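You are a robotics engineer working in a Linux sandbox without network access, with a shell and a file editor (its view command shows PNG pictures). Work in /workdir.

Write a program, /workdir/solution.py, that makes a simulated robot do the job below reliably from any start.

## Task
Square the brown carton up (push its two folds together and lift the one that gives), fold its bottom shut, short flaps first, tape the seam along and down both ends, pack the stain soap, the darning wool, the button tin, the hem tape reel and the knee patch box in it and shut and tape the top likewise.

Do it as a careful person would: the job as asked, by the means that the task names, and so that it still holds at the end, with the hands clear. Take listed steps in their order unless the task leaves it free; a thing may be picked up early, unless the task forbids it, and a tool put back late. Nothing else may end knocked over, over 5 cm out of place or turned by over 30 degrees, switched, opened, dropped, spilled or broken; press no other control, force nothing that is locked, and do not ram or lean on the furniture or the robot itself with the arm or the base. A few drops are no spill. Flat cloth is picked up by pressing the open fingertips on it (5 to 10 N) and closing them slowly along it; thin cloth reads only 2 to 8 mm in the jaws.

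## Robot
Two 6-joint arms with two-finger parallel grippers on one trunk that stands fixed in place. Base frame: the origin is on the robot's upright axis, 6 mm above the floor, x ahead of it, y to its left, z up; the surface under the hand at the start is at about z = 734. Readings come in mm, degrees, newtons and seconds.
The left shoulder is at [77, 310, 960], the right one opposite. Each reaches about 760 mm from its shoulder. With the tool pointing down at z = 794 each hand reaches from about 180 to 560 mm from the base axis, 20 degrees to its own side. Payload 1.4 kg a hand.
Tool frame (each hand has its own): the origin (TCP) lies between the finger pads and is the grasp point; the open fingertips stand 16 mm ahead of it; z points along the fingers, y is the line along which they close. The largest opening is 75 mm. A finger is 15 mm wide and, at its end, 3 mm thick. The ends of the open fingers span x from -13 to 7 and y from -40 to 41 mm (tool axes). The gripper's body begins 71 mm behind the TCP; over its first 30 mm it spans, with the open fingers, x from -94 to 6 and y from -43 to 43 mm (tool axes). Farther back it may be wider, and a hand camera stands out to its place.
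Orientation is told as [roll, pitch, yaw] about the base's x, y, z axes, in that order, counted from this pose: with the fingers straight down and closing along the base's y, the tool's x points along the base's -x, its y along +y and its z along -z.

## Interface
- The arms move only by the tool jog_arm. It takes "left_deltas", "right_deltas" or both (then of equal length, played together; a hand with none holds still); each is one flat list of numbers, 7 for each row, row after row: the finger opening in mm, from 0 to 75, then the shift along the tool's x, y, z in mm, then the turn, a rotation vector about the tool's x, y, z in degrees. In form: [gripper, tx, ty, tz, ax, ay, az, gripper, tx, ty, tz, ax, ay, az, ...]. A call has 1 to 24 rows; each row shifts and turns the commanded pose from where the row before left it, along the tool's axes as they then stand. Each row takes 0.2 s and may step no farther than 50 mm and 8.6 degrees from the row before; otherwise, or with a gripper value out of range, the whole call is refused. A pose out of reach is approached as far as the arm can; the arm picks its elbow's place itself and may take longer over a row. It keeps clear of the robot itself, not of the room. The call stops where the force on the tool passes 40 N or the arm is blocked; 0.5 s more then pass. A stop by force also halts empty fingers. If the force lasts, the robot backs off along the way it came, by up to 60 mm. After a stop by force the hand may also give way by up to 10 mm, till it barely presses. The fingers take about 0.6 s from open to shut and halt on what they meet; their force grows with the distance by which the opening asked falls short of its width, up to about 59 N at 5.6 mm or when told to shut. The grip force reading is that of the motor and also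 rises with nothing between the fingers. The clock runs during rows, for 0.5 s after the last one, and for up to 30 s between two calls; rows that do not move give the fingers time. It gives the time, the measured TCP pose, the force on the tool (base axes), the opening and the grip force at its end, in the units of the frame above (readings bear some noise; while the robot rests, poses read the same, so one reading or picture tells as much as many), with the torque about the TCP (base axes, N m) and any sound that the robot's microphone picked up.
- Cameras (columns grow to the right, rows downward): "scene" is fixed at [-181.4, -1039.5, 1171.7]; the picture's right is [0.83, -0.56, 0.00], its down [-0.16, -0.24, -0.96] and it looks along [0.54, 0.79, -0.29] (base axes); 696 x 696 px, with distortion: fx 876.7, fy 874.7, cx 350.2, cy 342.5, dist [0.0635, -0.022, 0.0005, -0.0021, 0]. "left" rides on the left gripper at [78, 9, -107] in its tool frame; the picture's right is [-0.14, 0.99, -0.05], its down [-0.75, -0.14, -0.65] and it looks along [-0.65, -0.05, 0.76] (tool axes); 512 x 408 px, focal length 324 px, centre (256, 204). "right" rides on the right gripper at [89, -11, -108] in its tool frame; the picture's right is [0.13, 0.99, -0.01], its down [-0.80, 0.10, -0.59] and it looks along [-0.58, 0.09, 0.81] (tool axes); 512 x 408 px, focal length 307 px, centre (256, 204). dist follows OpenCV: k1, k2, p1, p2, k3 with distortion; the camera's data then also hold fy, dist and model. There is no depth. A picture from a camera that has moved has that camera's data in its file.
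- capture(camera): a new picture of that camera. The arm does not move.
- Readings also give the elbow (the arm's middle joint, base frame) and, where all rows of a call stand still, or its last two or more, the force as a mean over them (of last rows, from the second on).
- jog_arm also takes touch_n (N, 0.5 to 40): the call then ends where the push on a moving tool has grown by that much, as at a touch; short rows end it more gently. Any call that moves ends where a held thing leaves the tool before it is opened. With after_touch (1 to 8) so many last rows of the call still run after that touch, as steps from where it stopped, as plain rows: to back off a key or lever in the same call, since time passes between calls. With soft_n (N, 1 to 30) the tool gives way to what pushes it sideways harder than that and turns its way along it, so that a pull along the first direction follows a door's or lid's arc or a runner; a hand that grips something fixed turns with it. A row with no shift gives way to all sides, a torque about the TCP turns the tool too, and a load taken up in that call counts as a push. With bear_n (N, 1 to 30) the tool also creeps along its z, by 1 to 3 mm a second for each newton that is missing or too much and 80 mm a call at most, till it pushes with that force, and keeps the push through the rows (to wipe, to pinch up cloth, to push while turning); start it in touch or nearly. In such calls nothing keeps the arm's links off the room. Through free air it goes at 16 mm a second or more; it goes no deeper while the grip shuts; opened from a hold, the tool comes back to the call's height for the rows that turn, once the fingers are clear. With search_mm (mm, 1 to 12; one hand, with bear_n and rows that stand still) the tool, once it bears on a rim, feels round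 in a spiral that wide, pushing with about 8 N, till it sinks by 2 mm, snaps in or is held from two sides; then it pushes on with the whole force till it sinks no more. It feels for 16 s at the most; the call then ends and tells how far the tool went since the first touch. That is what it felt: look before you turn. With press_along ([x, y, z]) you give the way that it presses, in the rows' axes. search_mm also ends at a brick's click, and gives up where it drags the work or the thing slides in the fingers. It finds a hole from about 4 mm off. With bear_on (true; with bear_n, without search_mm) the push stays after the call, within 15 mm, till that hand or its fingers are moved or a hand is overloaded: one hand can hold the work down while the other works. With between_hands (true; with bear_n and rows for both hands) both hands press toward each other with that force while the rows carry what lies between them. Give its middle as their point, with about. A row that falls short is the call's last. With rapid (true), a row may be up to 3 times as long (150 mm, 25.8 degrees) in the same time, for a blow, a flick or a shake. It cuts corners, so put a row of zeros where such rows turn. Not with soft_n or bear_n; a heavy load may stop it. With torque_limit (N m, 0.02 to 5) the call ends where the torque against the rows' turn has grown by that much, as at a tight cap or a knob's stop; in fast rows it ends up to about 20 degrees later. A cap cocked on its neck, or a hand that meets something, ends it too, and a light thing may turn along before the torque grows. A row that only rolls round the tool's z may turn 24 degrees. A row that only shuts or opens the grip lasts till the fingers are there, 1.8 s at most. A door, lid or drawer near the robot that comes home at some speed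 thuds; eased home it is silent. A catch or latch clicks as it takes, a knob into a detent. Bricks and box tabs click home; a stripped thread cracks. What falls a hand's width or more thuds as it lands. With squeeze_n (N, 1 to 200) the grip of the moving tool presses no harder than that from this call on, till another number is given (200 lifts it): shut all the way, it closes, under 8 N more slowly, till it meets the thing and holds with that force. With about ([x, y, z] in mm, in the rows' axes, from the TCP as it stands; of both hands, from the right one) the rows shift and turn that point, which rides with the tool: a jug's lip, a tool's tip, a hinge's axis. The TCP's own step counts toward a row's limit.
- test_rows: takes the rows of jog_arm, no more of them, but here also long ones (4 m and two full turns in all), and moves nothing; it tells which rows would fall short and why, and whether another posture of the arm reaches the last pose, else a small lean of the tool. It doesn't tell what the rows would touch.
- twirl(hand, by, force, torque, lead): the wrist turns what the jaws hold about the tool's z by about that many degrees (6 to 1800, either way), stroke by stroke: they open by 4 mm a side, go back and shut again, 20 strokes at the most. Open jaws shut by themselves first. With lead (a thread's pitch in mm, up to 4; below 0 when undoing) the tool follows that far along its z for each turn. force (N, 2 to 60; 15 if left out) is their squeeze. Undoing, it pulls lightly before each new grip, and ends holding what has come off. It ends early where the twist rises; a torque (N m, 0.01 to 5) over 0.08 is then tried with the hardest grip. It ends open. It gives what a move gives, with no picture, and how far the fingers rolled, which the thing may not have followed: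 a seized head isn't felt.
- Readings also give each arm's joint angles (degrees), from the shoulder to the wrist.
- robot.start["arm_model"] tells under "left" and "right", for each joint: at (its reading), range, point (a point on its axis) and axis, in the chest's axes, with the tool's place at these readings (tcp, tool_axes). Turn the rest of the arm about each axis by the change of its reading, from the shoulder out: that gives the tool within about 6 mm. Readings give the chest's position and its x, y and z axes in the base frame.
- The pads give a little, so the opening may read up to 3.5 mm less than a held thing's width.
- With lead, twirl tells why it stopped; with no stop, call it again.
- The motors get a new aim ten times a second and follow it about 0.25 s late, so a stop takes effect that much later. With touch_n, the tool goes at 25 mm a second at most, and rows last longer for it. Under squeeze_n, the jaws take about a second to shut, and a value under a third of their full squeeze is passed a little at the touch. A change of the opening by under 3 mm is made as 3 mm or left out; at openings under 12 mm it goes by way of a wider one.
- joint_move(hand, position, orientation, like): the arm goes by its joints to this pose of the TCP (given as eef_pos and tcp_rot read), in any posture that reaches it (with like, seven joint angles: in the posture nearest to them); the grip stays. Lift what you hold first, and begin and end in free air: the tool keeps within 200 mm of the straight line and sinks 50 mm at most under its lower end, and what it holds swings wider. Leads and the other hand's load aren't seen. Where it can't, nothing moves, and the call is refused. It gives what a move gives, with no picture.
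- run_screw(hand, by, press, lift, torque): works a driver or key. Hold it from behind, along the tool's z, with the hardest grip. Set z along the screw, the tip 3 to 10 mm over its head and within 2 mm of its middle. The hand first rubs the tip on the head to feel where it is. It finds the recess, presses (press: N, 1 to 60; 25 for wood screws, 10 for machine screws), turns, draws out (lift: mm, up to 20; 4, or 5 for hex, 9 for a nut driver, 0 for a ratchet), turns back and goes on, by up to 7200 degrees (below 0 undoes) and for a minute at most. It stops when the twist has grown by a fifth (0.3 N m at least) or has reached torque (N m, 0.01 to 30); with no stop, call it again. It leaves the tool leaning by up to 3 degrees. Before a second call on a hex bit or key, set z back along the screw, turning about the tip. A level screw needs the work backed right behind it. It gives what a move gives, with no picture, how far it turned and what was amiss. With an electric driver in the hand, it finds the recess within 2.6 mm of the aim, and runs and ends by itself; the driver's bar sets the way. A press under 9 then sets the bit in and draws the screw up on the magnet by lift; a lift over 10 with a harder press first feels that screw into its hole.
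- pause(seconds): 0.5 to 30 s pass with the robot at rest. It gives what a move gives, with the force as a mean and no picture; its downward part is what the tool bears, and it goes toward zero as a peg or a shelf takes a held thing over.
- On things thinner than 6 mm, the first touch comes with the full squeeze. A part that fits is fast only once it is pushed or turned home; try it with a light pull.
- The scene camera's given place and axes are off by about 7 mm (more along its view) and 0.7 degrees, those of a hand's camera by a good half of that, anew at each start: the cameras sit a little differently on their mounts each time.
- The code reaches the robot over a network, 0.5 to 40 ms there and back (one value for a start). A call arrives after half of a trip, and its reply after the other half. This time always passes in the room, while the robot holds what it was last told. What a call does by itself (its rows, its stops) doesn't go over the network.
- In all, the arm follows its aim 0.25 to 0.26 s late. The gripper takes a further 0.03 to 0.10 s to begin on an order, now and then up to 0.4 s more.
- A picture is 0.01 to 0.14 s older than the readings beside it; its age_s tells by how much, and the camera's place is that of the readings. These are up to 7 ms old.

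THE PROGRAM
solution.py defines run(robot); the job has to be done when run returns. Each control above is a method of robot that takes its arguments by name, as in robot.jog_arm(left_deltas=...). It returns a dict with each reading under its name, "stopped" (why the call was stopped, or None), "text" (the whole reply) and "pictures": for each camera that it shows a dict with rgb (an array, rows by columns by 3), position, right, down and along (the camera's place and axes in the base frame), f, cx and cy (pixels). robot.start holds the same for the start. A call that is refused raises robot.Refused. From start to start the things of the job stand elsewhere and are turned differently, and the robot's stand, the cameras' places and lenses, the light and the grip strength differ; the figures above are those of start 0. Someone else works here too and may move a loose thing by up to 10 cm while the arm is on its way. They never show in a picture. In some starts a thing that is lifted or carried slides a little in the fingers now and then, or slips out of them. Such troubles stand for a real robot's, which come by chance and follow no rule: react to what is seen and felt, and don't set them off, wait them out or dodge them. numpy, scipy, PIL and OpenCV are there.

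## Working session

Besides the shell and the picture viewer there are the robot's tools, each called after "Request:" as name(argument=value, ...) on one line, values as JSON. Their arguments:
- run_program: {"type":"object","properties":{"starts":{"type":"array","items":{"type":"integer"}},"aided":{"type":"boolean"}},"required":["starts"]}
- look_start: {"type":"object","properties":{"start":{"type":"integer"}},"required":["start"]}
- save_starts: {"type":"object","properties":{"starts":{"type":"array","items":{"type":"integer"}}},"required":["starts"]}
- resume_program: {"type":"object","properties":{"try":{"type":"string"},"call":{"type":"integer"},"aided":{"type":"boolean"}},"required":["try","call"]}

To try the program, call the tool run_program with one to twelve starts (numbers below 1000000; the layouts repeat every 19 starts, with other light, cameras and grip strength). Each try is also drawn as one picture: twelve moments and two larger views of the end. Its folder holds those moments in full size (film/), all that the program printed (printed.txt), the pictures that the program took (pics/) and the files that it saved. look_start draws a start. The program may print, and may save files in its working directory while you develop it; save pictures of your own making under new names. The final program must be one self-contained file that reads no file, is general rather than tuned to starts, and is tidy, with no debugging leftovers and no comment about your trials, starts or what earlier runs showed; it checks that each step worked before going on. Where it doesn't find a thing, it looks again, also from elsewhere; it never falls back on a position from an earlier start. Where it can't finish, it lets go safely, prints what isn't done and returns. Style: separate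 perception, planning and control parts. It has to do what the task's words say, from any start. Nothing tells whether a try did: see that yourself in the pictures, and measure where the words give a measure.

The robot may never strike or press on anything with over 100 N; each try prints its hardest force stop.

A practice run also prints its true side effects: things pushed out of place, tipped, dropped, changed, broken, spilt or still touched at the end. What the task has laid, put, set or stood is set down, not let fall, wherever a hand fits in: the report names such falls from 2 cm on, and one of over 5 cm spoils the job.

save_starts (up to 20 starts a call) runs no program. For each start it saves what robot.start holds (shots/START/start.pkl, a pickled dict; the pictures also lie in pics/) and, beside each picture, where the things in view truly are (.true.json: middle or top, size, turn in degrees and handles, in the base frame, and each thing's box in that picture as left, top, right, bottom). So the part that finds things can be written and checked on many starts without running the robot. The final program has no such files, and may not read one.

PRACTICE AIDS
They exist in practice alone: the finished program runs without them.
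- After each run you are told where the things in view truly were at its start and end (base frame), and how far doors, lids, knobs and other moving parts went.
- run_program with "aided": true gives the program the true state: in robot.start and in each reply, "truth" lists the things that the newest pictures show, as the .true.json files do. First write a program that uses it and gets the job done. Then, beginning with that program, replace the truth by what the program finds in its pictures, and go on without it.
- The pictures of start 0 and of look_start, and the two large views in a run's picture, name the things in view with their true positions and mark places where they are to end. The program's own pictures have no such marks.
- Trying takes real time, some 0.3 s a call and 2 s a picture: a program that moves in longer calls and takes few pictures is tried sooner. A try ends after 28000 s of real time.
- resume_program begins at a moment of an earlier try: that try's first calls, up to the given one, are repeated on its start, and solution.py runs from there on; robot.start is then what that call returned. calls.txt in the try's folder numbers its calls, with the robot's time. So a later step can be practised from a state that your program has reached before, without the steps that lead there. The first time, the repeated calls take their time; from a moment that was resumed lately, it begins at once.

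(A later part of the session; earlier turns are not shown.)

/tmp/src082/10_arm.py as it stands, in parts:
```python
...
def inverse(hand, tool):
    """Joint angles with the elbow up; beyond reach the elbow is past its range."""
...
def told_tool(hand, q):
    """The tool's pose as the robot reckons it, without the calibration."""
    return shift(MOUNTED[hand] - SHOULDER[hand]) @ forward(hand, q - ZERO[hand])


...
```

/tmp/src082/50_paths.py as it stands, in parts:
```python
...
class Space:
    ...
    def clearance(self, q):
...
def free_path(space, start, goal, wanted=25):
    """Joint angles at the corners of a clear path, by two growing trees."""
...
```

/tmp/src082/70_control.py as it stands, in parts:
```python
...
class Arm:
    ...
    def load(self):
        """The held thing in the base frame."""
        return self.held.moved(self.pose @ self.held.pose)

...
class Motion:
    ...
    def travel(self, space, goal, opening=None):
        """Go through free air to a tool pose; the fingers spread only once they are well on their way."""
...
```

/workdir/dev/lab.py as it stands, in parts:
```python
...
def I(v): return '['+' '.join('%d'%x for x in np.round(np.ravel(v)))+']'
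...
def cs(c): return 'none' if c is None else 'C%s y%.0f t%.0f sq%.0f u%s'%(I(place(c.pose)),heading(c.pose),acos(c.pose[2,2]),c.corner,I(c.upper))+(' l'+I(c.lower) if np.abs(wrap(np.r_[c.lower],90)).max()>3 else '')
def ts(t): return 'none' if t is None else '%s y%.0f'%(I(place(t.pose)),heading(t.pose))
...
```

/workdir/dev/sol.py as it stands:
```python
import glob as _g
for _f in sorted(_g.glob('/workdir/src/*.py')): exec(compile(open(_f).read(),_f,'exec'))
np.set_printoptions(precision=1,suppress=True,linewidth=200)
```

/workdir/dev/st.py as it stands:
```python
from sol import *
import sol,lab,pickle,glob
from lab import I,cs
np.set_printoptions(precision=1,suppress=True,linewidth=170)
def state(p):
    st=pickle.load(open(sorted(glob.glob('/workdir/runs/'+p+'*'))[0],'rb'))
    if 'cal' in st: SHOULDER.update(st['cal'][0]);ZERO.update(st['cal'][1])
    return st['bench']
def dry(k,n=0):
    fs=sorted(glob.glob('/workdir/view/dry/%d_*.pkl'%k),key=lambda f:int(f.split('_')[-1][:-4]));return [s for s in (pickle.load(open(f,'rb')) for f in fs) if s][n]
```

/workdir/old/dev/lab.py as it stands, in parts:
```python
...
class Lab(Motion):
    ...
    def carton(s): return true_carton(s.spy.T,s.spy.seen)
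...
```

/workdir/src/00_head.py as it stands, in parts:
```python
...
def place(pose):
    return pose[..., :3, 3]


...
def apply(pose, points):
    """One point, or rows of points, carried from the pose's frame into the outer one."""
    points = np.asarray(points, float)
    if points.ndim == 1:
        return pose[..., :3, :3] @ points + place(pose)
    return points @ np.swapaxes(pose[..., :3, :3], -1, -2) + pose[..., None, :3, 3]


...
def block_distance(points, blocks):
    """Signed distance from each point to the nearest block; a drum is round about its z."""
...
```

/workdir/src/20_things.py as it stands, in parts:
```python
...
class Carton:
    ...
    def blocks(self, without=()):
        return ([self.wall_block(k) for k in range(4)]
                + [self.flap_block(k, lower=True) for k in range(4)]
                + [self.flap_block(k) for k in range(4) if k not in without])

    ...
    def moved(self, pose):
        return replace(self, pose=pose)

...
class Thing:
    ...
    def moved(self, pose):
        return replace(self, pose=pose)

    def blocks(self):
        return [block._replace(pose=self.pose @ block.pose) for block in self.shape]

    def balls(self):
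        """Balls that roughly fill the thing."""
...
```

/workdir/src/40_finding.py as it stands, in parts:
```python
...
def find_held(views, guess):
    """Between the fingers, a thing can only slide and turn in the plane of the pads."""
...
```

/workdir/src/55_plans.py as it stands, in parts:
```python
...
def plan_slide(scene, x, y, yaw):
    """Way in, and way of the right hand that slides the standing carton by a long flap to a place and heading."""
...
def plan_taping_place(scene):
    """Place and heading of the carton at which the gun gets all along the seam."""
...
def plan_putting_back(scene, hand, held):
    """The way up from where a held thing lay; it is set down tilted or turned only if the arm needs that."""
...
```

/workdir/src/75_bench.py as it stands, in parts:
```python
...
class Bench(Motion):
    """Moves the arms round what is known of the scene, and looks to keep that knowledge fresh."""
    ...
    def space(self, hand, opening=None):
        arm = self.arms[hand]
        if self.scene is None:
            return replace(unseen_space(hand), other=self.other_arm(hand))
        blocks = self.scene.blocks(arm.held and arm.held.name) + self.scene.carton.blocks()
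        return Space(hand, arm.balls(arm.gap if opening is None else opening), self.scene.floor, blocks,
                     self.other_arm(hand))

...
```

```bash
cd /workdir && ls runs/101_start185/s_* | tail -3; ls runs/101_start185/d_03[89]*; ls runs/101_start185/*.png; dev/py - <<'EOF'
import cv2,numpy as np
a=[cv2.imread('/workdir/runs/101_start185/film/'+n) for n in ('10_786s.png','11_863s.png')]
print(a[0].shape)
cv2.imwrite('/workdir/view/a.png',np.hstack(a))
EOF
cat dev/lab.py | head -150
```

```text
runs/101_start185/s_0276.pkl
runs/101_start185/s_0293.pkl
runs/101_start185/s_0318.pkl
runs/101_start185/d_0388_find_held.pkl
runs/101_start185/d_0396_find_carton.pkl
runs/101_start185/film.png
(400, 640, 3)
"""dev harness: truth-backed finders, logs, dumps, marks for resuming, dry runs"""
import glob,sys,os,pickle,json,time,traceback,copy
import sol
from sol import *
def I(v): return '['+' '.join('%d'%x for x in np.round(np.ravel(v)))+']'
WALLS=('right','back','left','front')
TRUE={GUN:'red tape gun',TRAY:'goods board'}
def true_carton(T,seen,flipped=False):
    g=lambda n:seen.get(n,{}).get('now',0)
    th=[T[n]['now'] if n!='back wall' else 180-T[n]['now'] for n in('right wall','left wall','back wall') if n in T] or [g('right wall')]
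    c=Carton(np.eye(4),float(np.mean(th)),tuple(g(w+' bottom flap') for w in WALLS),tuple(g(w+' top flap') for w in WALLS));A=[];B=[]
    for k,w in enumerate(WALLS):
        n='brown carton' if k==3 else w+' wall'
        if n in T: A.append(place(c.wall(k)));B.append(T[n]['centre'])
        for lo,e in enumerate((' bottom flap',' top flap')):
            if w+e in T: A+=[place(c.flap(k,None,lo)),place(c.flap_block(k,None,lo).pose)];B+=[T[w+e]['pivot'],T[w+e]['centre']]
    if len(A)<4: return None if T is seen else true_carton(seen,seen,flipped)
    A,B=np.array(A),np.array(B);R=spin(Rotation.align_vectors(B-B.mean(0),A-A.mean(0))[0].as_rotvec(degrees=True));c=replace(c,pose=shift(B.mean(0))@R@shift(-A.mean(0)))
    return c.other_end() if flipped else c
def half_turned(c):
    r=lambda a:(a[2],a[3],a[0],a[1]);return Carton(c.pose@turn('z',180),c.corner,r(c.upper),r(c.lower))
def like(c,g):
    if c is None: return None
    return max((c,half_turned(c),c.other_end(),half_turned(c.other_end())),key=lambda o:np.trace((inv(g.pose)@o.pose)[:3,:3])-np.abs(np.r_[o.lower]-g.lower).sum()/60)
def true_thing(T,name,guess=None):
    t=T.get(TRUE.get(name,name))
    if t is None: return None
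    yaw=t['yaw']+(90 if t['size'][1]>t['size'][0]+5 else 0)
    if guess is None or t['tilt']<2: 
        if guess is not None and name!=GUN: yaw=heading(guess.pose)+wrap(yaw-heading(guess.pose),180)*(not SHAPES[name][0].drum)
        return Thing(name,shift(t['centre'])@turn('z',yaw))
    G=guess.pose
    if name!=GUN: return Thing(name,shift(t['centre']-place(G))@G)
    from scipy.optimize import least_squares
    def res(x):
        P=G@shift(x[:3])@spin(x[3:]);return np.r_[place(P)-t['centre'],apply(P,HANDLE)-t['handles'][0],wrap(heading(P)-t['yaw'])*norm(P[:2,0]),acos(P[2,2])-t['tilt'],x[3:]*.02]
    x=least_squares(res,np.zeros(6)).x;return Thing(name,G@shift(x[:3])@spin(x[3:]))
def cs(c): return 'none' if c is None else 'C%s y%.0f t%.0f sq%.0f u%s'%(I(place(c.pose)),heading(c.pose),acos(c.pose[2,2]),c.corner,I(c.upper))+(' l'+I(c.lower) if np.abs(wrap(np.r_[c.lower],90)).max()>3 else '')
def ts(t): return 'none' if t is None else '%s y%.0f'%(I(place(t.pose)),heading(t.pose))
class Spy:
    def __init__(s,robot,P): s.rb=robot;s.start=robot.start;s.r=dict(robot.start);s.n=0;s.Refused=getattr(robot,'Refused',KeyError);s.seen={};s.T={};s.P=P;s.up(s.r)
    def up(s,r):
        if 'truth' in r: s.T={t['name'].replace('brown carton ',''):t for t in r['truth']};s.seen.update(s.T)
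    def __getattr__(s,name):
        def f(**k):
            r=getattr(s.rb,name)(**k);s.n+=1;s.r.update(r);s.up(r)
            ex=[l for l in r['text'].split('\n') if l and not l.startswith(('time','left_','right_','chest','left joints allow','right joints allow','taken','stops so far'))]
            if ex: s.P('  #',s.n,ex)
            return r
        return f
class Stop(BaseException): pass
FINDERS=('find_scene','find_carton','find_thing','find_held','still_there')
def run(robot,real=(),resume=None,until=None,calls=10**6,snap=True,first=None,last=None):
    dry=isinstance(robot,Dry);f=robot.out if dry else open('log.txt','w');t0=time.time()
    lagf=None if dry else open('lag.txt','w')
    def P(*a): print(*a,file=f,flush=True)
    spy=Spy(robot,P);aided='truth' in robot.start;state=dict(step=0);real=FINDERS if real=='all' else real
    def say(*a):
        P('!!',*a)
        if not dry: print(spy.n,*a)
    sol.print=say
    if not dry and robot.start.get('time',9)>1:
        S=robot.start
        def far(p):
            A=pickle.load(open(p,'rb'))['bench']['arms'];return sum(norm(place(A[h].read_pose)-S[h+'_eef_pos']) if h+'_eef_pos' in S else norm(place(A[h].read_pose@A[h].told_mount)-S['pictures'][h]['position']) if h in S['pictures'] else 0 for h in HANDS)
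        resume=min(glob.glob('/workdir/runs/%s*/s_*.pkl'%(resume or '')),key=far);P('resumed',resume,far(resume))
        st=pickle.load(open(resume,'rb'));bench=Bench.__new__(Bench);bench.__dict__.update(st['bench'],robot=spy,at_work=(),wary=True);spy.n=st['n'];spy.seen={**st['seen'],**spy.seen};state=st['state']
        for h,a in bench.arms.items():
            if 'cal' in st: SHOULDER[h],ZERO[h]=st['cal'][0][h],st['cal'][1][h]
            else: ZERO[h],a.sag=a.zero,np.zeros(6)
    else: bench=Bench(spy)
    def tc(g=None):
        g=g or (bench.scene and bench.scene.carton)
        if dry and g: return replace(g,taped=g.shut)
        c=true_carton(spy.T,spy.seen) if aided and not dry else None
        return like(c,g) if g else c
    def t_scene(views):
        if dry: return robot.scene
        things={n:true_thing(spy.seen,n) for n in SHAPES}
        return Scene(float(spy.seen['brown carton']['foot_top_z'][0]),true_carton(spy.seen,spy.seen),things) if all(things.values()) else None
    def t_thing(views,scene,g,*a): return g if dry else true_thing(spy.seen,g.name,g)
    def t_still(views,scene,body,*a):
        t=tc() if isinstance(body,Carton) else t_thing(views,scene,body);return t
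    truth=dict(find_scene=t_scene,find_carton=lambda v,s,g,*a:tc(g[0]),find_thing=t_thing,find_held=lambda v,g:t_thing(v,0,g),still_there=t_still)
    def finder(name):
        own=ORIG.get(name)
        def g(*a):
            t=truth[name](*a) if aided else None;c0=time.process_time()
            for v in a[0]: v.__dict__.pop('edges',0)
            if not dry: pickle.dump((a,t),open('d_%04d_%s.pkl'%(spy.n,name),'wb'))
            r=own(*a) if name in real else t
            sh=lambda x:cs(x) if isinstance(x,Carton) else ts(x) if isinstance(x,Thing) else '%.1f %s %s'%(x.floor,cs(x.carton),[ts(q) for q in x.things.values()]) if isinstance(x,Scene) else x
            P(spy.n,'==',name,sh(r),*(['(%.1fs)'%(time.process_time()-c0)] if name in real else []),*(['\n      true',sh(t)] if name in real and aided else []),*(['was',ts(a[1])] if name=='find_held' else []));return r
        return g
    for name in FINDERS: setattr(sol,name,finder(name))
    def cal(views):
        if dry: return {h:robot.rng.normal(size=15)*USUAL_ERRORS*(robot.k>18) for h in HANDS}
        pickle.dump(views,open('d_%04d_calibrate.pkl'%spy.n,'wb'));e=ORIG['calibrate'](views);P('cal',e);return e
    sol.calibrate=cal
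    def take_(b,thing,pick):
        if dry: robot.width[pick.hand]=thing.width
        return ORIG['take'](b,thing,pick)
    sol.take=take_
    def mark(tag):
        P('MARK',spy.n,tag,'sim %.0f real %.0f'%(spy.r.get('time',0),time.time()-t0))
        if not dry: pickle.dump(dict(bench={k:v for k,v in bench.__dict__.items() if k!='robot' and not callable(v)},n=spy.n,seen=spy.seen,state=state,cal=(dict(SHOULDER),dict(ZERO))),open('s_%04d.pkl'%spy.n,'wb'))
        else: pickle.dump(bench.scene,open('/workdir/view/dry/%s_%d.pkl'%(robot.k,spy.n),'wb'))
        if spy.n>calls or until and (until==tag or until=='%d%s'%(state['step'],tag)): raise Stop
    def play(moves,**k):
        fr=sys._getframe(1)
        while fr.f_code.co_name in('move','push','hold','travel'): fr=fr.f_back
        try: Motion.play(bench,moves,**k)
        finally:
            o=[spy.n,'%s:%d'%(fr.f_code.co_name[:8],fr.f_lineno)]
            if aided and not dry and bench.scene:
                c=cs(tc((bench.scene.doubts+[None])[0]))
                if c!=state.get('c'): o.append(c)
                state['c']=c
            for h in moves:
                a=bench.arms[h]
                if not dry: print(spy.n,int(h=='right'),int(fr.f_code.co_name in('go','park')),a.weight,*np.round(np.r_[a.read,a.lag,a.slack,a.push],3),file=lagf,flush=True)
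                o+=[h[0].upper()+I(a.tip)]+(['q'+I(inverse(h,a.aim))] if dry else ['m'+I(a.miss),'F'+I(a.force),'g%.0f'%a.gap])
                if a.held and aided and not dry:
                    g=a.held.moved(a.pose@a.held.pose);t=true_thing(spy.T,g.name,g)
                    if t: o.append('held'+I(place(t.pose)-place(g.pose)))
                    if t and fr.f_code.co_name=='roll_along':
                        G=inv(tc().lid)@t.pose;o.append('T%s lean %.0f yaw %.0f roll %.0f'%(I(apply(G,ROLLER)),atan2(-G[0,0],-G[2,0]),90-acos(G[0,2]),90-acos(G[2,2])))
            P(*o)
    bench.play=play
    def attempt(act,*d): mark(act.__name__);return Bench.attempt(bench,act,*d)
    bench.attempt=attempt
    def pack_(b,name): mark(name);return ORIG['pack'](b,name)
    sol.pack=pack_
    def stepper(k,fn):
        def g(b): state['step']=k;mark('step');fn(b)
        return g
    sol.STEPS=[(w,stepper(k,fn)) for k,(w,fn) in enumerate(ORIG['STEPS'])][state['step']:];sol.Bench=lambda r:bench
    try:
        if first: exec(open('/workdir/dev/'+first).read() if first.endswith('.py') else first,dict(vars(sol),b=bench,bench=bench,Stop=Stop,P=P,spy=spy,mark=mark,I=I))
        sol.run(spy)
        if last: exec(open('/workdir/dev/'+last).read(),dict(vars(sol),b=bench,P=P))
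    except Stop: P('stopped')
    except Exception: P(traceback.format_exc());print(traceback.format_exc()[-600:])
    sol.Bench=Bench;P('END',spy.n,'sim %.0f real %.0f cpu %.0f'%(spy.r.get('time',0),time.time()-t0,time.process_time()))
ORIG=dict(vars(sol))
def why(space,tools):
    """which limit binds at each pose"""
    for T in np.reshape(tools,(-1,4,4)):
        q=inverse(space.hand,T);c,r=arm_balls(space.hand,q,space.carried);B=BODY+space.blocks;D=np.array([(block_distance(c,[b])-r).reshape(-1,len(r)).min(0) for b in B]);i,j=np.unravel_index(D.argmin(),D.shape)
        print(space.hand[0],I(place(T)),'q',I(q),'room %.0f floor %.0f block %.0f (#%d %s ball %s) all %.0f'%(joint_room(q),(c[:,2]-r).min()-space.floor,D.min(),i,B[i].paint,I(space.carried[j]) if j<len(space.carried) else j-len(space.carried),space.clearance(q)))
```

View /workdir/view/a.png

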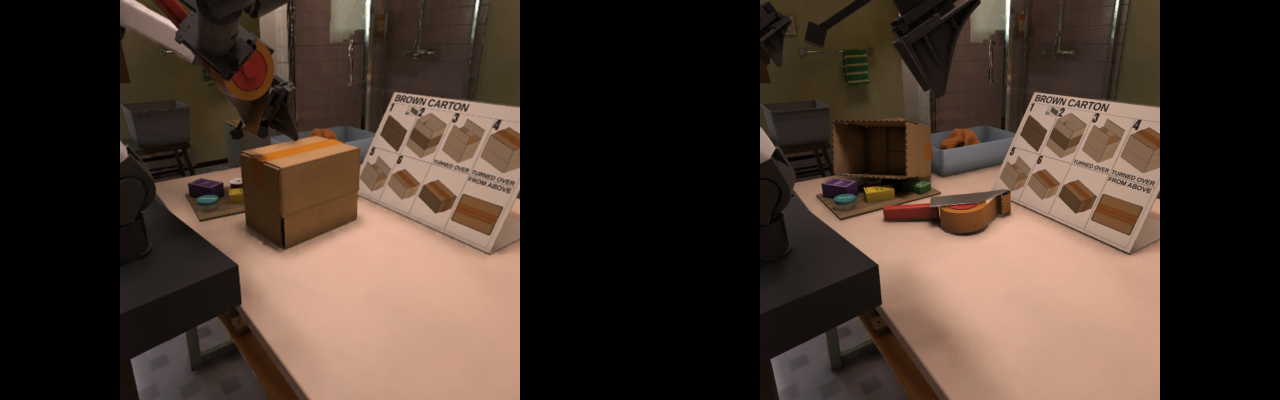

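```bash
cd /workdir && cat > dev/z1.py <<'EOF'
from st import *
B=state('101_start185/s_0318')
b=Bench.__new__(Bench);b.__dict__.update(B,robot=None,at_work=(),wary=True)
(v,g),t=pickle.load(open('/workdir/runs/101_start185/d_0388_find_held.pkl','rb'))
(v2,sc,gs,*_),t2=pickle.load(open('/workdir/runs/101_start185/d_0396_find_carton.pkl','rb'))
b.scene=sc;print('gun now',lab.ts(sc.things[GUN]),'rest',lab.ts(sc.gun_at_rest),cs(sc.carton));sc.things[GUN]=sc.gun_at_rest
L=np.loadtxt('/workdir/runs/101_start185/lag.txt')
for h,n in(('left',385),('right',387)):
    r=L[(L[:,0]==n)][0];a=b.arms[h];a.read=r[4:10];a.command=told_tool(h,a.read+r[10:16]);a.aim=a.pose;a.push=0*Z;a.point=TIP;a.gap=22*(h=='right');print(h,I(a.tip),I(a.joints))
R=b.right;seen=find_held(v,g);R.held=seen.moved(inv(R.pose)@seen.pose)
way=plan_putting_back(sc,'right',R.held);sp=b.space('right')
P=free_path(sp,inverse('right',R.aim),inverse('right',way[-1]));print(np.array(P))
def play(m,**k):
    for i,T in enumerate(m['right'].poses):
        G=R.held.moved(T@R.held.pose);bl=G.balls()
        print(i+1,I(apply(T,TIP)),'gun',I(place(G.pose)),'roller',I(apply(G.pose,ROLLER)),'q',I(inverse('right',T)),'carton %.0f all %.0f'%((block_distance(bl[:,:3],sc.carton.blocks())-bl[:,3]).min(),sp.clearance(inverse('right',T))))
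b.play=play;b.travel(sp,way[-1])
EOF
dev/py dev/z1.py; grep -n "tape gun" runs/101_start185/*.txt | cut -c1-300 | head; ls runs/101_start185 | grep -v pkl
```

```text
gun now [436 -453 760] y-24 rest [340 -626 760] y-13 C[461 -191 858] y178 t1 sq88 u[90 90 90 90]
left [511 -134 984] [-39 40 -24 21 -15 9]
right [268 -164 1189] [-13 -26 15 76 65 72]
[[-13.5 -26.4  15.4  76.   65.2  72.2]
 [-61.2  23.9  23.2  21.3  22.9 -43.1]]
1 [271 -166 1187] gun [311 -191 1167] roller [368 -196 1028] q [-14 -26 15 76 65 71] carton 104 all 37
2 [276 -170 1183] gun [316 -195 1164] roller [376 -203 1027] q [-14 -25 16 75 64 70] carton 102 all 38
3 [284 -176 1176] gun [324 -202 1160] roller [388 -215 1025] q [-15 -24 16 74 64 68] carton 100 all 39
4 [294 -185 1168] gun [335 -212 1154] roller [404 -231 1021] q [-17 -23 16 72 62 64] carton 97 all 41
5 [304 -195 1159] gun [345 -222 1148] roller [418 -247 1019] q [-18 -22 16 71 61 61] carton 94 all 42
6 [313 -205 1150] gun [354 -233 1141] roller [432 -263 1016] q [-19 -20 16 69 60 58] carton 91 all 43
7 [322 -215 1140] gun [363 -244 1134] roller [445 -280 1013] q [-21 -19 17 68 59 55] carton 88 all 45
8 [330 -226 1131] gun [372 -255 1127] roller [456 -297 1010] q [-22 -18 17 66 58 52] carton 86 all 46
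9 [338 -237 1121] gun [380 -267 1120] roller [467 -314 1008] q [-23 -16 17 65 57 49] carton 87 all 47
10 [346 -249 1111] gun [387 -278 1113] roller [478 -331 1005] q [-24 -15 17 63 56 46] carton 91 all 48
11 [353 -261 1101] gun [394 -291 1105] roller [487 -348 1002] q [-26 -14 17 62 54 43] carton 98 all 49
12 [359 -273 1091] gun [400 -303 1097] roller [495 -365 1000] q [-27 -12 18 60 53 39] carton 107 all 50
13 [365 -286 1081] gun [406 -315 1089] roller [503 -382 997] q [-28 -11 18 59 52 36] carton 117 all 50
14 [370 -299 1070] gun [411 -328 1081] roller [510 -399 994] q [-30 -9 18 57 51 33] carton 127 all 51
15 [374 -313 1060] gun [415 -341 1073] roller [516 -416 991] q [-31 -8 18 56 50 30] carton 136 all 52
16 [378 -326 1050] gun [419 -354 1064] roller [521 -432 988] q [-32 -7 18 55 49 27] carton 144 all 52
17 [382 -340 1039] gun [422 -367 1056] roller [525 -449 984] q [-33 -5 19 53 47 24] carton 149 all 52
18 [384 -355 1028] gun [424 -380 1047] roller [529 -465 981] q [-35 -4 19 52 46 21] carton 152 all 53
19 [386 -369 1018] gun [426 -393 1038] roller [532 -481 977] q [-36 -3 19 50 45 18] carton 152 all 53
20 [387 -383 1007] gun [427 -406 1029] roller [534 -496 973] q [-37 -1 19 49 44 15] carton 148 all 53
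21 [388 -398 996] gun [428 -420 1019] roller [536 -511 969] q [-39 0 20 47 43 11] carton 147 all 53
22 [388 -413 985] gun [428 -433 1010] roller [537 -526 965] q [-40 1 20 46 42 8] carton 148 all 53
23 [387 -427 975] gun [427 -446 1000] roller [537 -541 960] q [-41 3 20 44 41 5] carton 152 all 53
24 [386 -442 964] gun [426 -459 990] roller [536 -555 955] q [-42 4 20 43 39 2] carton 159 all 53
25 [384 -457 953] gun [424 -472 981] roller [535 -568 949] q [-44 6 20 41 38 -1] carton 168 all 52
26 [381 -471 943] gun [421 -485 971] roller [533 -582 944] q [-45 7 21 40 37 -4] carton 178 all 52
27 [378 -486 932] gun [418 -498 960] roller [531 -594 938] q [-46 8 21 38 36 -7] carton 191 all 52
28 [374 -500 922] gun [415 -510 950] roller [528 -607 931] q [-48 10 21 37 35 -10] carton 204 all 51
29 [369 -514 911] gun [410 -523 940] roller [525 -619 924] q [-49 11 21 35 34 -14] carton 214 all 50
30 [364 -528 901] gun [405 -535 930] roller [521 -630 917] q [-50 12 21 34 33 -17] carton 223 all 50
31 [358 -542 891] gun [400 -547 919] roller [516 -641 910] q [-52 14 22 32 31 -20] carton 233 all 49
32 [351 -555 881] gun [393 -559 909] roller [511 -652 902] q [-53 15 22 31 30 -23] carton 243 all 48
33 [344 -568 871] gun [387 -570 898] roller [506 -662 893] q [-54 16 22 29 29 -26] carton 253 all 47
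34 [336 -581 861] gun [379 -581 888] roller [500 -671 884] q [-55 18 22 28 28 -29] carton 264 all 47
35 [328 -594 851] gun [372 -592 877] roller [493 -680 875] q [-57 19 22 26 27 -32] carton 274 all 46
36 [319 -606 841] gun [363 -602 866] roller [486 -689 866] q [-58 21 23 25 26 -35] carton 284 all 45
37 [310 -617 832] gun [354 -612 856] roller [479 -697 856] q [-59 22 23 24 25 -38] carton 294 all 45
38 [302 -626 825] gun [347 -619 848] roller [473 -702 848] q [-60 23 23 22 24 -41] carton 301 all 45
39 [297 -631 820] gun [343 -624 843] roller [469 -706 843] q [-61 24 23 22 23 -42] carton 305 all 44
40 [295 -634 818] gun [340 -626 840] roller [466 -708 840] q [-61 24 23 21 23 -43] carton 308 all 44
calls.txt
film
film.png
lag.txt
log.txt
pics
printed.txt
solution.py
```

```bash
cd /workdir && cat > dev/z2.py <<'EOF'
from st import *
import sys
real=sol.best_of
def spy(f,sp,*a,**k):
    x,b=real(f,sp,*a,**k)
    if len(x)==4: print('    p',I(x),'%.1f'%b,end=';')
    return x,b
sol.best_of=spy
for d in sorted(glob.glob('/workdir/runs/'+sys.argv[1])):
    for l in open(d+'/log.txt'):
        if l.startswith('MARK') and 'slide' in l:
            n=int(l.split()[1]);st=pickle.load(open(d+'/s_%04d.pkl'%n,'rb'));sc=state(d.split('runs/')[1]+'/s_%04d'%n)['scene'];c=sc.carton
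            goal=plan_taping_place(sc) if min(c.upper[0],c.upper[2])>80 else sc.sideways
            print(d[-3:],n,cs(c)[:24],'->',I(goal),end='')
            try: plan_slide(sc,*goal)
            except Trouble as t: print(t,end='')
            print()
EOF
dev/py dev/z2.py '101_*'
```

```text
172 223 C[418 -201 870] y-86 t0  -> [448 -188 177]    p [28 -15 17 -2] -0.9;    p [-2 25 16 3] 3.9;    p [-22 13 -14 3] 0.2;    p [27 -32 -7 -1] 6.8;
172 407 C[447 -166 796] y170 t1  -> [425 -212 -85]    p [0 6 0 0] 9.9;    p [-1 10 6 0] 8.4;    p [-1 -8 7 -3] 8.9;    p [-1 -14 1 -1] 8.9;
172 765 C[423 -212 794] y95 t0 s -> [468 -173 182]    p [0 8 -1 0] 9.6;    p [-1 -11 1 -2] 9.3;    p [2 -9 10 -1] 7.3;    p [0 9 9 2] 7.7;
178 202 C[422 -186 867] y-88 t0  -> [452 -177 177]    p [-5 -10 18 -1] -1.4;    p [-53 55 9 2] 4.9;    p [-32 12 -10 1] -0.6;    p [0 -27 -6 0] 8.2;
178 229 C[419 -219 867] y-82 t0  -> [450 -169 178]    p [0 -14 18 -1] 1.5;    p [-2 20 18 3] 2.3;    p [-39 17 -12 2] 5.5;    p [51 -31 -6 0] 6.3;
178 417 C[439 -169 794] y166 t1  -> [425 -212 -85]    p [0 4 -1 1] 10.1;    p [1 6 6 1] 8.4;    p [2 -7 6 -2] 9.2;    p [0 -12 1 -1] 8.9;
178 747 C[423 -227 791] y97 t0 s -> [464 -159 184]    p [0 7 0 0] 9.6;    p [0 -12 1 -1] 9.3;    p [4 -11 9 0] 7.6;    p [0 8 9 1] 8.0;
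182 220 C[409 -212 851] y-88 t0  -> [448 -174 181]    p [38 -15 15 -1] 1.1;    p [0 26 13 3] 5.4;    p [-22 13 -14 3] 2.6;    p [2 -22 -7 -1] 7.9;
182 412 C[448 -170 777] y170 t1  -> [425 -212 -85]    p [0 3 0 2] 10.0;    p [0 6 4 0] 8.8;    p [0 -7 5 -1] 9.4;    p [1 -11 0 -1] 9.0;
182 732 C[426 -212 775] y94 t0 s -> [480 -178 182]    p [-1 8 -1 2] 9.5;    p [0 -11 1 -1] 9.3;    p [0 -8 6 -1] 8.8;    p [-1 9 5 1] 8.9;
185 215 C[423 -251 856] y-85 t1  -> [460 -195 176]    p [12 -15 12 0] 5.9;    p [-1 16 12 3] 5.9;    p [-7 13 -11 2] 6.9;    p [44 -28 -7 -2] 6.3;
185 227 C[427 -249 855] y-85 t1  -> [460 -196 177]    p [-2 -12 13 -3] 6.0;    p [0 16 13 3] 5.8;    p [-53 17 -15 1] 2.3;    p [67 -30 -11 0] 4.0;
185 239 C[440 -246 856] y-86 t0  -> [460 -196 176]    p [-15 -11 16 -2] 3.9;    p [-1 19 15 2] 4.6;    p [-32 15 -17 1] 1.6;    p [67 -33 -11 -1] 4.0;
185 249 C[448 -246 856] y-87 t0  -> [460 -195 176]    p [-28 -10 18 -1] 2.2;    p [3 18 16 3] 3.5;    p [-32 15 -17 1] 0.7;    p [70 -34 -11 -1] 3.9;
186 217 C[421 -201 862] y-86 t1  -> [465 -195 173]    p [-13 -10 16 -1] -6.5;    p [-10 28 17 3] 2.5;    p [-8 14 -15 1] -0.2;    p [31 -35 -7 -1] 6.4;
186 410 C[451 -169 789] y169 t0  -> [425 -212 -85]    p [2 8 -1 1] 9.8;    p [0 14 8 1] 7.6;    p [0 -10 10 0] 8.0;    p [0 -16 1 -1] 8.8;
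186 748 C[420 -214 788] y95 t0 s -> [454 -158 184]    p [0 10 -2 1] 9.4;    p [-1 -15 1 -1] 9.3;    p [-1 -9 13 -1] 6.0;    p [1 13 11 1] 6.9;
186 761 C[455 -157 790] y-178 t0 -> [455 -165 183]    p [0 10 -1 1] 11.6;    p [1 -16 0 -1] 11.5;
190 216 C[422 -209 863] y-86 t0  -> [449 -179 180]    p [18 -14 18 -2] 2.6;    p [-19 27 14 3] 4.3;    p [-30 15 -13 1] 4.4;    p [2 -27 -6 -1] 7.9;
190 402 C[446 -171 792] y169 t1  -> [425 -212 -85]    p [0 4 0 1] 10.0;    p [-2 7 5 0] 8.6;    p [3 -7 6 -2] 9.1;    p [1 -12 1 -1] 9.0;
190 735 C[425 -212 789] y97 t0 s -> [474 -173 183]    p [0 7 -1 0] 9.6;    p [-1 -11 1 -2] 9.3;    p [2 -10 8 -1] 8.2;    p [1 9 7 0] 8.3;
193 219 C[423 -243 865] y-85 t0  -> [475 -195 178]    p [31 -18 18 0] 1.5;    p [0 15 17 3] 2.9;    p [-22 14 -12 1] 6.0;    p [49 -25 -5 0] 6.8;
193 404 C[442 -190 794] y168 t1  -> [425 -232 -85]    p [-1 0 1 1] 10.1;    p [1 1 3 0] 9.1;    p [0 -5 2 0] 9.9;    p [-1 -5 1 -1] 9.1;
193 725 C[424 -231 791] y92 t0 s -> [487 -187 181]    p [0 4 1 1] 9.6;    p [-1 -9 0 -1] 9.4;    p [3 -7 6 -2] 8.8;    p [0 5 5 1] 9.0;
195 220 C[422 -199 861] y-85 t0  -> [446 -160 182]    p [0 -11 16 -3] 4.2;    p [-2 17 13 0] 5.5;    p [-35 15 -13 0] 4.5;    p [1 -24 -6 -1] 8.1;
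195 418 C[444 -168 788] y170 t1  -> [425 -212 -85]    p [0 3 0 1] 10.0;    p [0 6 4 0] 8.9;    p [-1 -7 4 -2] 9.6;    p [0 -10 1 -1] 9.0;
195 792 C[419 -214 788] y96 t1 s -> [483 -189 181]    p [0 7 0 1] 9.7;    p [0 -10 1 -1] 9.3;    p [-2 -9 3 -2] 9.3;    p [1 7 2 1] 9.3;
```

```bash
cd /workdir && for s in 172 178 182 185 186 193 195; do echo $s; dev/tl 101_start$s | grep -E 'T\[(7[5-9]|[89][0-9]|1[01][0-9]) -?[0-9]+ (-?[0-9]|1[0-9])\]' -A2 | grep -v '^--' | sed -E 's/C\[[^]]*\] y-?[0-9]+ //; s/ yaw.*roll -?[0-9]+//' | paste -s -d';' ; done
```

```text
172
343 m[4 -4 -6] F[-1 1 -8]  T[86 -3 12] lean 48 rip'];344 m[2 -2 -4] F[-1 1 -7]  T[98 -1 12] lean 50 rip'];345 m[0 -1 -5] F[-1 1 -5]  T[106 -2 10] lean 51 ;346 m[15 -6 9] F[0 1 2]  T[135 -7 -4] lean 46 ;347 m[9 -1 8] F[0 0 3]  T[143 -5 -10] lean 47 
178
350 m[8 -3 1] F[0 2 -8]  T[96 -5 11] lean 46 rip,rip'];351 m[13 -4 4] F[1 3 -9]  T[117 -4 10] lean 46 ;352 m[62 11 58] F[2 2 1]  T[168 10 -46] lean 34 ;353 m[30 -5 25] F[1 1 3]  T[152 -7 -13] lean 43 
182
348 m[3 -2 -8] F[-1 2 -9]  T[84 -1 12] lean 49 rip'];349 m[0 0 -7] F[-1 1 -8]  T[95 0 12] lean 50 rip'];350 m[0 0 -7] F[-1 2 -6]  T[104 -2 11] lean 51 ;351 m[16 -8 7] F[0 0 2]  T[135 -11 -4] lean 46 ;352 m[11 -1 8] F[2 2 -1]  T[143 -5 -12] lean 47 ;977 m[4 -3 -6] F[2 5 -12]  T[94 -5 11] lean 48 rip'];978 m[9 -5 -8] F[6 8 -16]  T[112 -7 11] lean 49 rip'];979 m[76 13 62] F[6 7 -7]  T[185 10 -56] lean 32 snap'];980 m[36 -5 23] F[4 5 -2]  T[160 -9 -17] lean 43 
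185
369 m[5 -3 3] F[-1 1 -7]  T[92 -3 11] lean 46 rip,rip'];370 m[8 -3 5] F[1 2 -8]  T[109 -4 12] lean 47 ;371 m[51 -1 48] F[2 2 -1]  T[159 -2 -34] lean 36 ;372 m[24 -7 24] F[-2 -1 6]  T[143 -8 -12] lean 43 
186
346 m[4 -3 -5] F[-2 0 -7]  T[94 -1 11] lean 47 rip'];347 m[2 -3 -4] F[-3 -1 -6]  T[106 -2 11] lean 48 ;348 m[42 2 45] F[0 0 0]  T[153 1 -39] lean 38 ;349 m[34 -7 33] F[1 1 3]  T[159 -9 -25] lean 40 
193
340 m[1 0 -1] F[-3 0 -5]  T[79 -8 11] lean 47 rip'];341 m[1 1 0] F[-3 0 -5]  T[93 -9 11] lean 49 rip'];342 m[2 -3 0] F[-4 -1 -2]  T[101 -11 11] lean 50 ;343 m[14 -9 7] F[-3 -3 6]  T[129 -14 2] lean 46 ;344 m[11 -4 9] F[-3 -4 6]  T[143 -8 -11] lean 46 
195
355 m[3 -1 -3] F[0 2 -9]  T[86 -5 11] lean 47 rip'];356 m[2 -1 0] F[-2 0 -6]  T[99 -4 12] lean 49 rip'];357 m[2 -1 -1] F[-1 1 -4]  T[106 -5 12] lean 51 ;358 m[15 -4 10] F[-1 -1 4]  T[135 -9 -1] lean 46 ;359 m[10 0 9] F[0 0 3]  T[143 -5 -7] lean 47 ;1029 m[4 -3 3] F[-4 -2 -3]  T[89 -5 12] lean 47 rip'];1030 m[5 -3 1] F[-3 -2 -4]  T[106 -5 11] lean 48 rip'];1031 m[27 -4 20] F[-2 -2 0]  T[135 -8 -10] lean 44 ;1032 m[25 -5 21] F[-3 -3 9]  T[147 -8 -8] lean 44 
```

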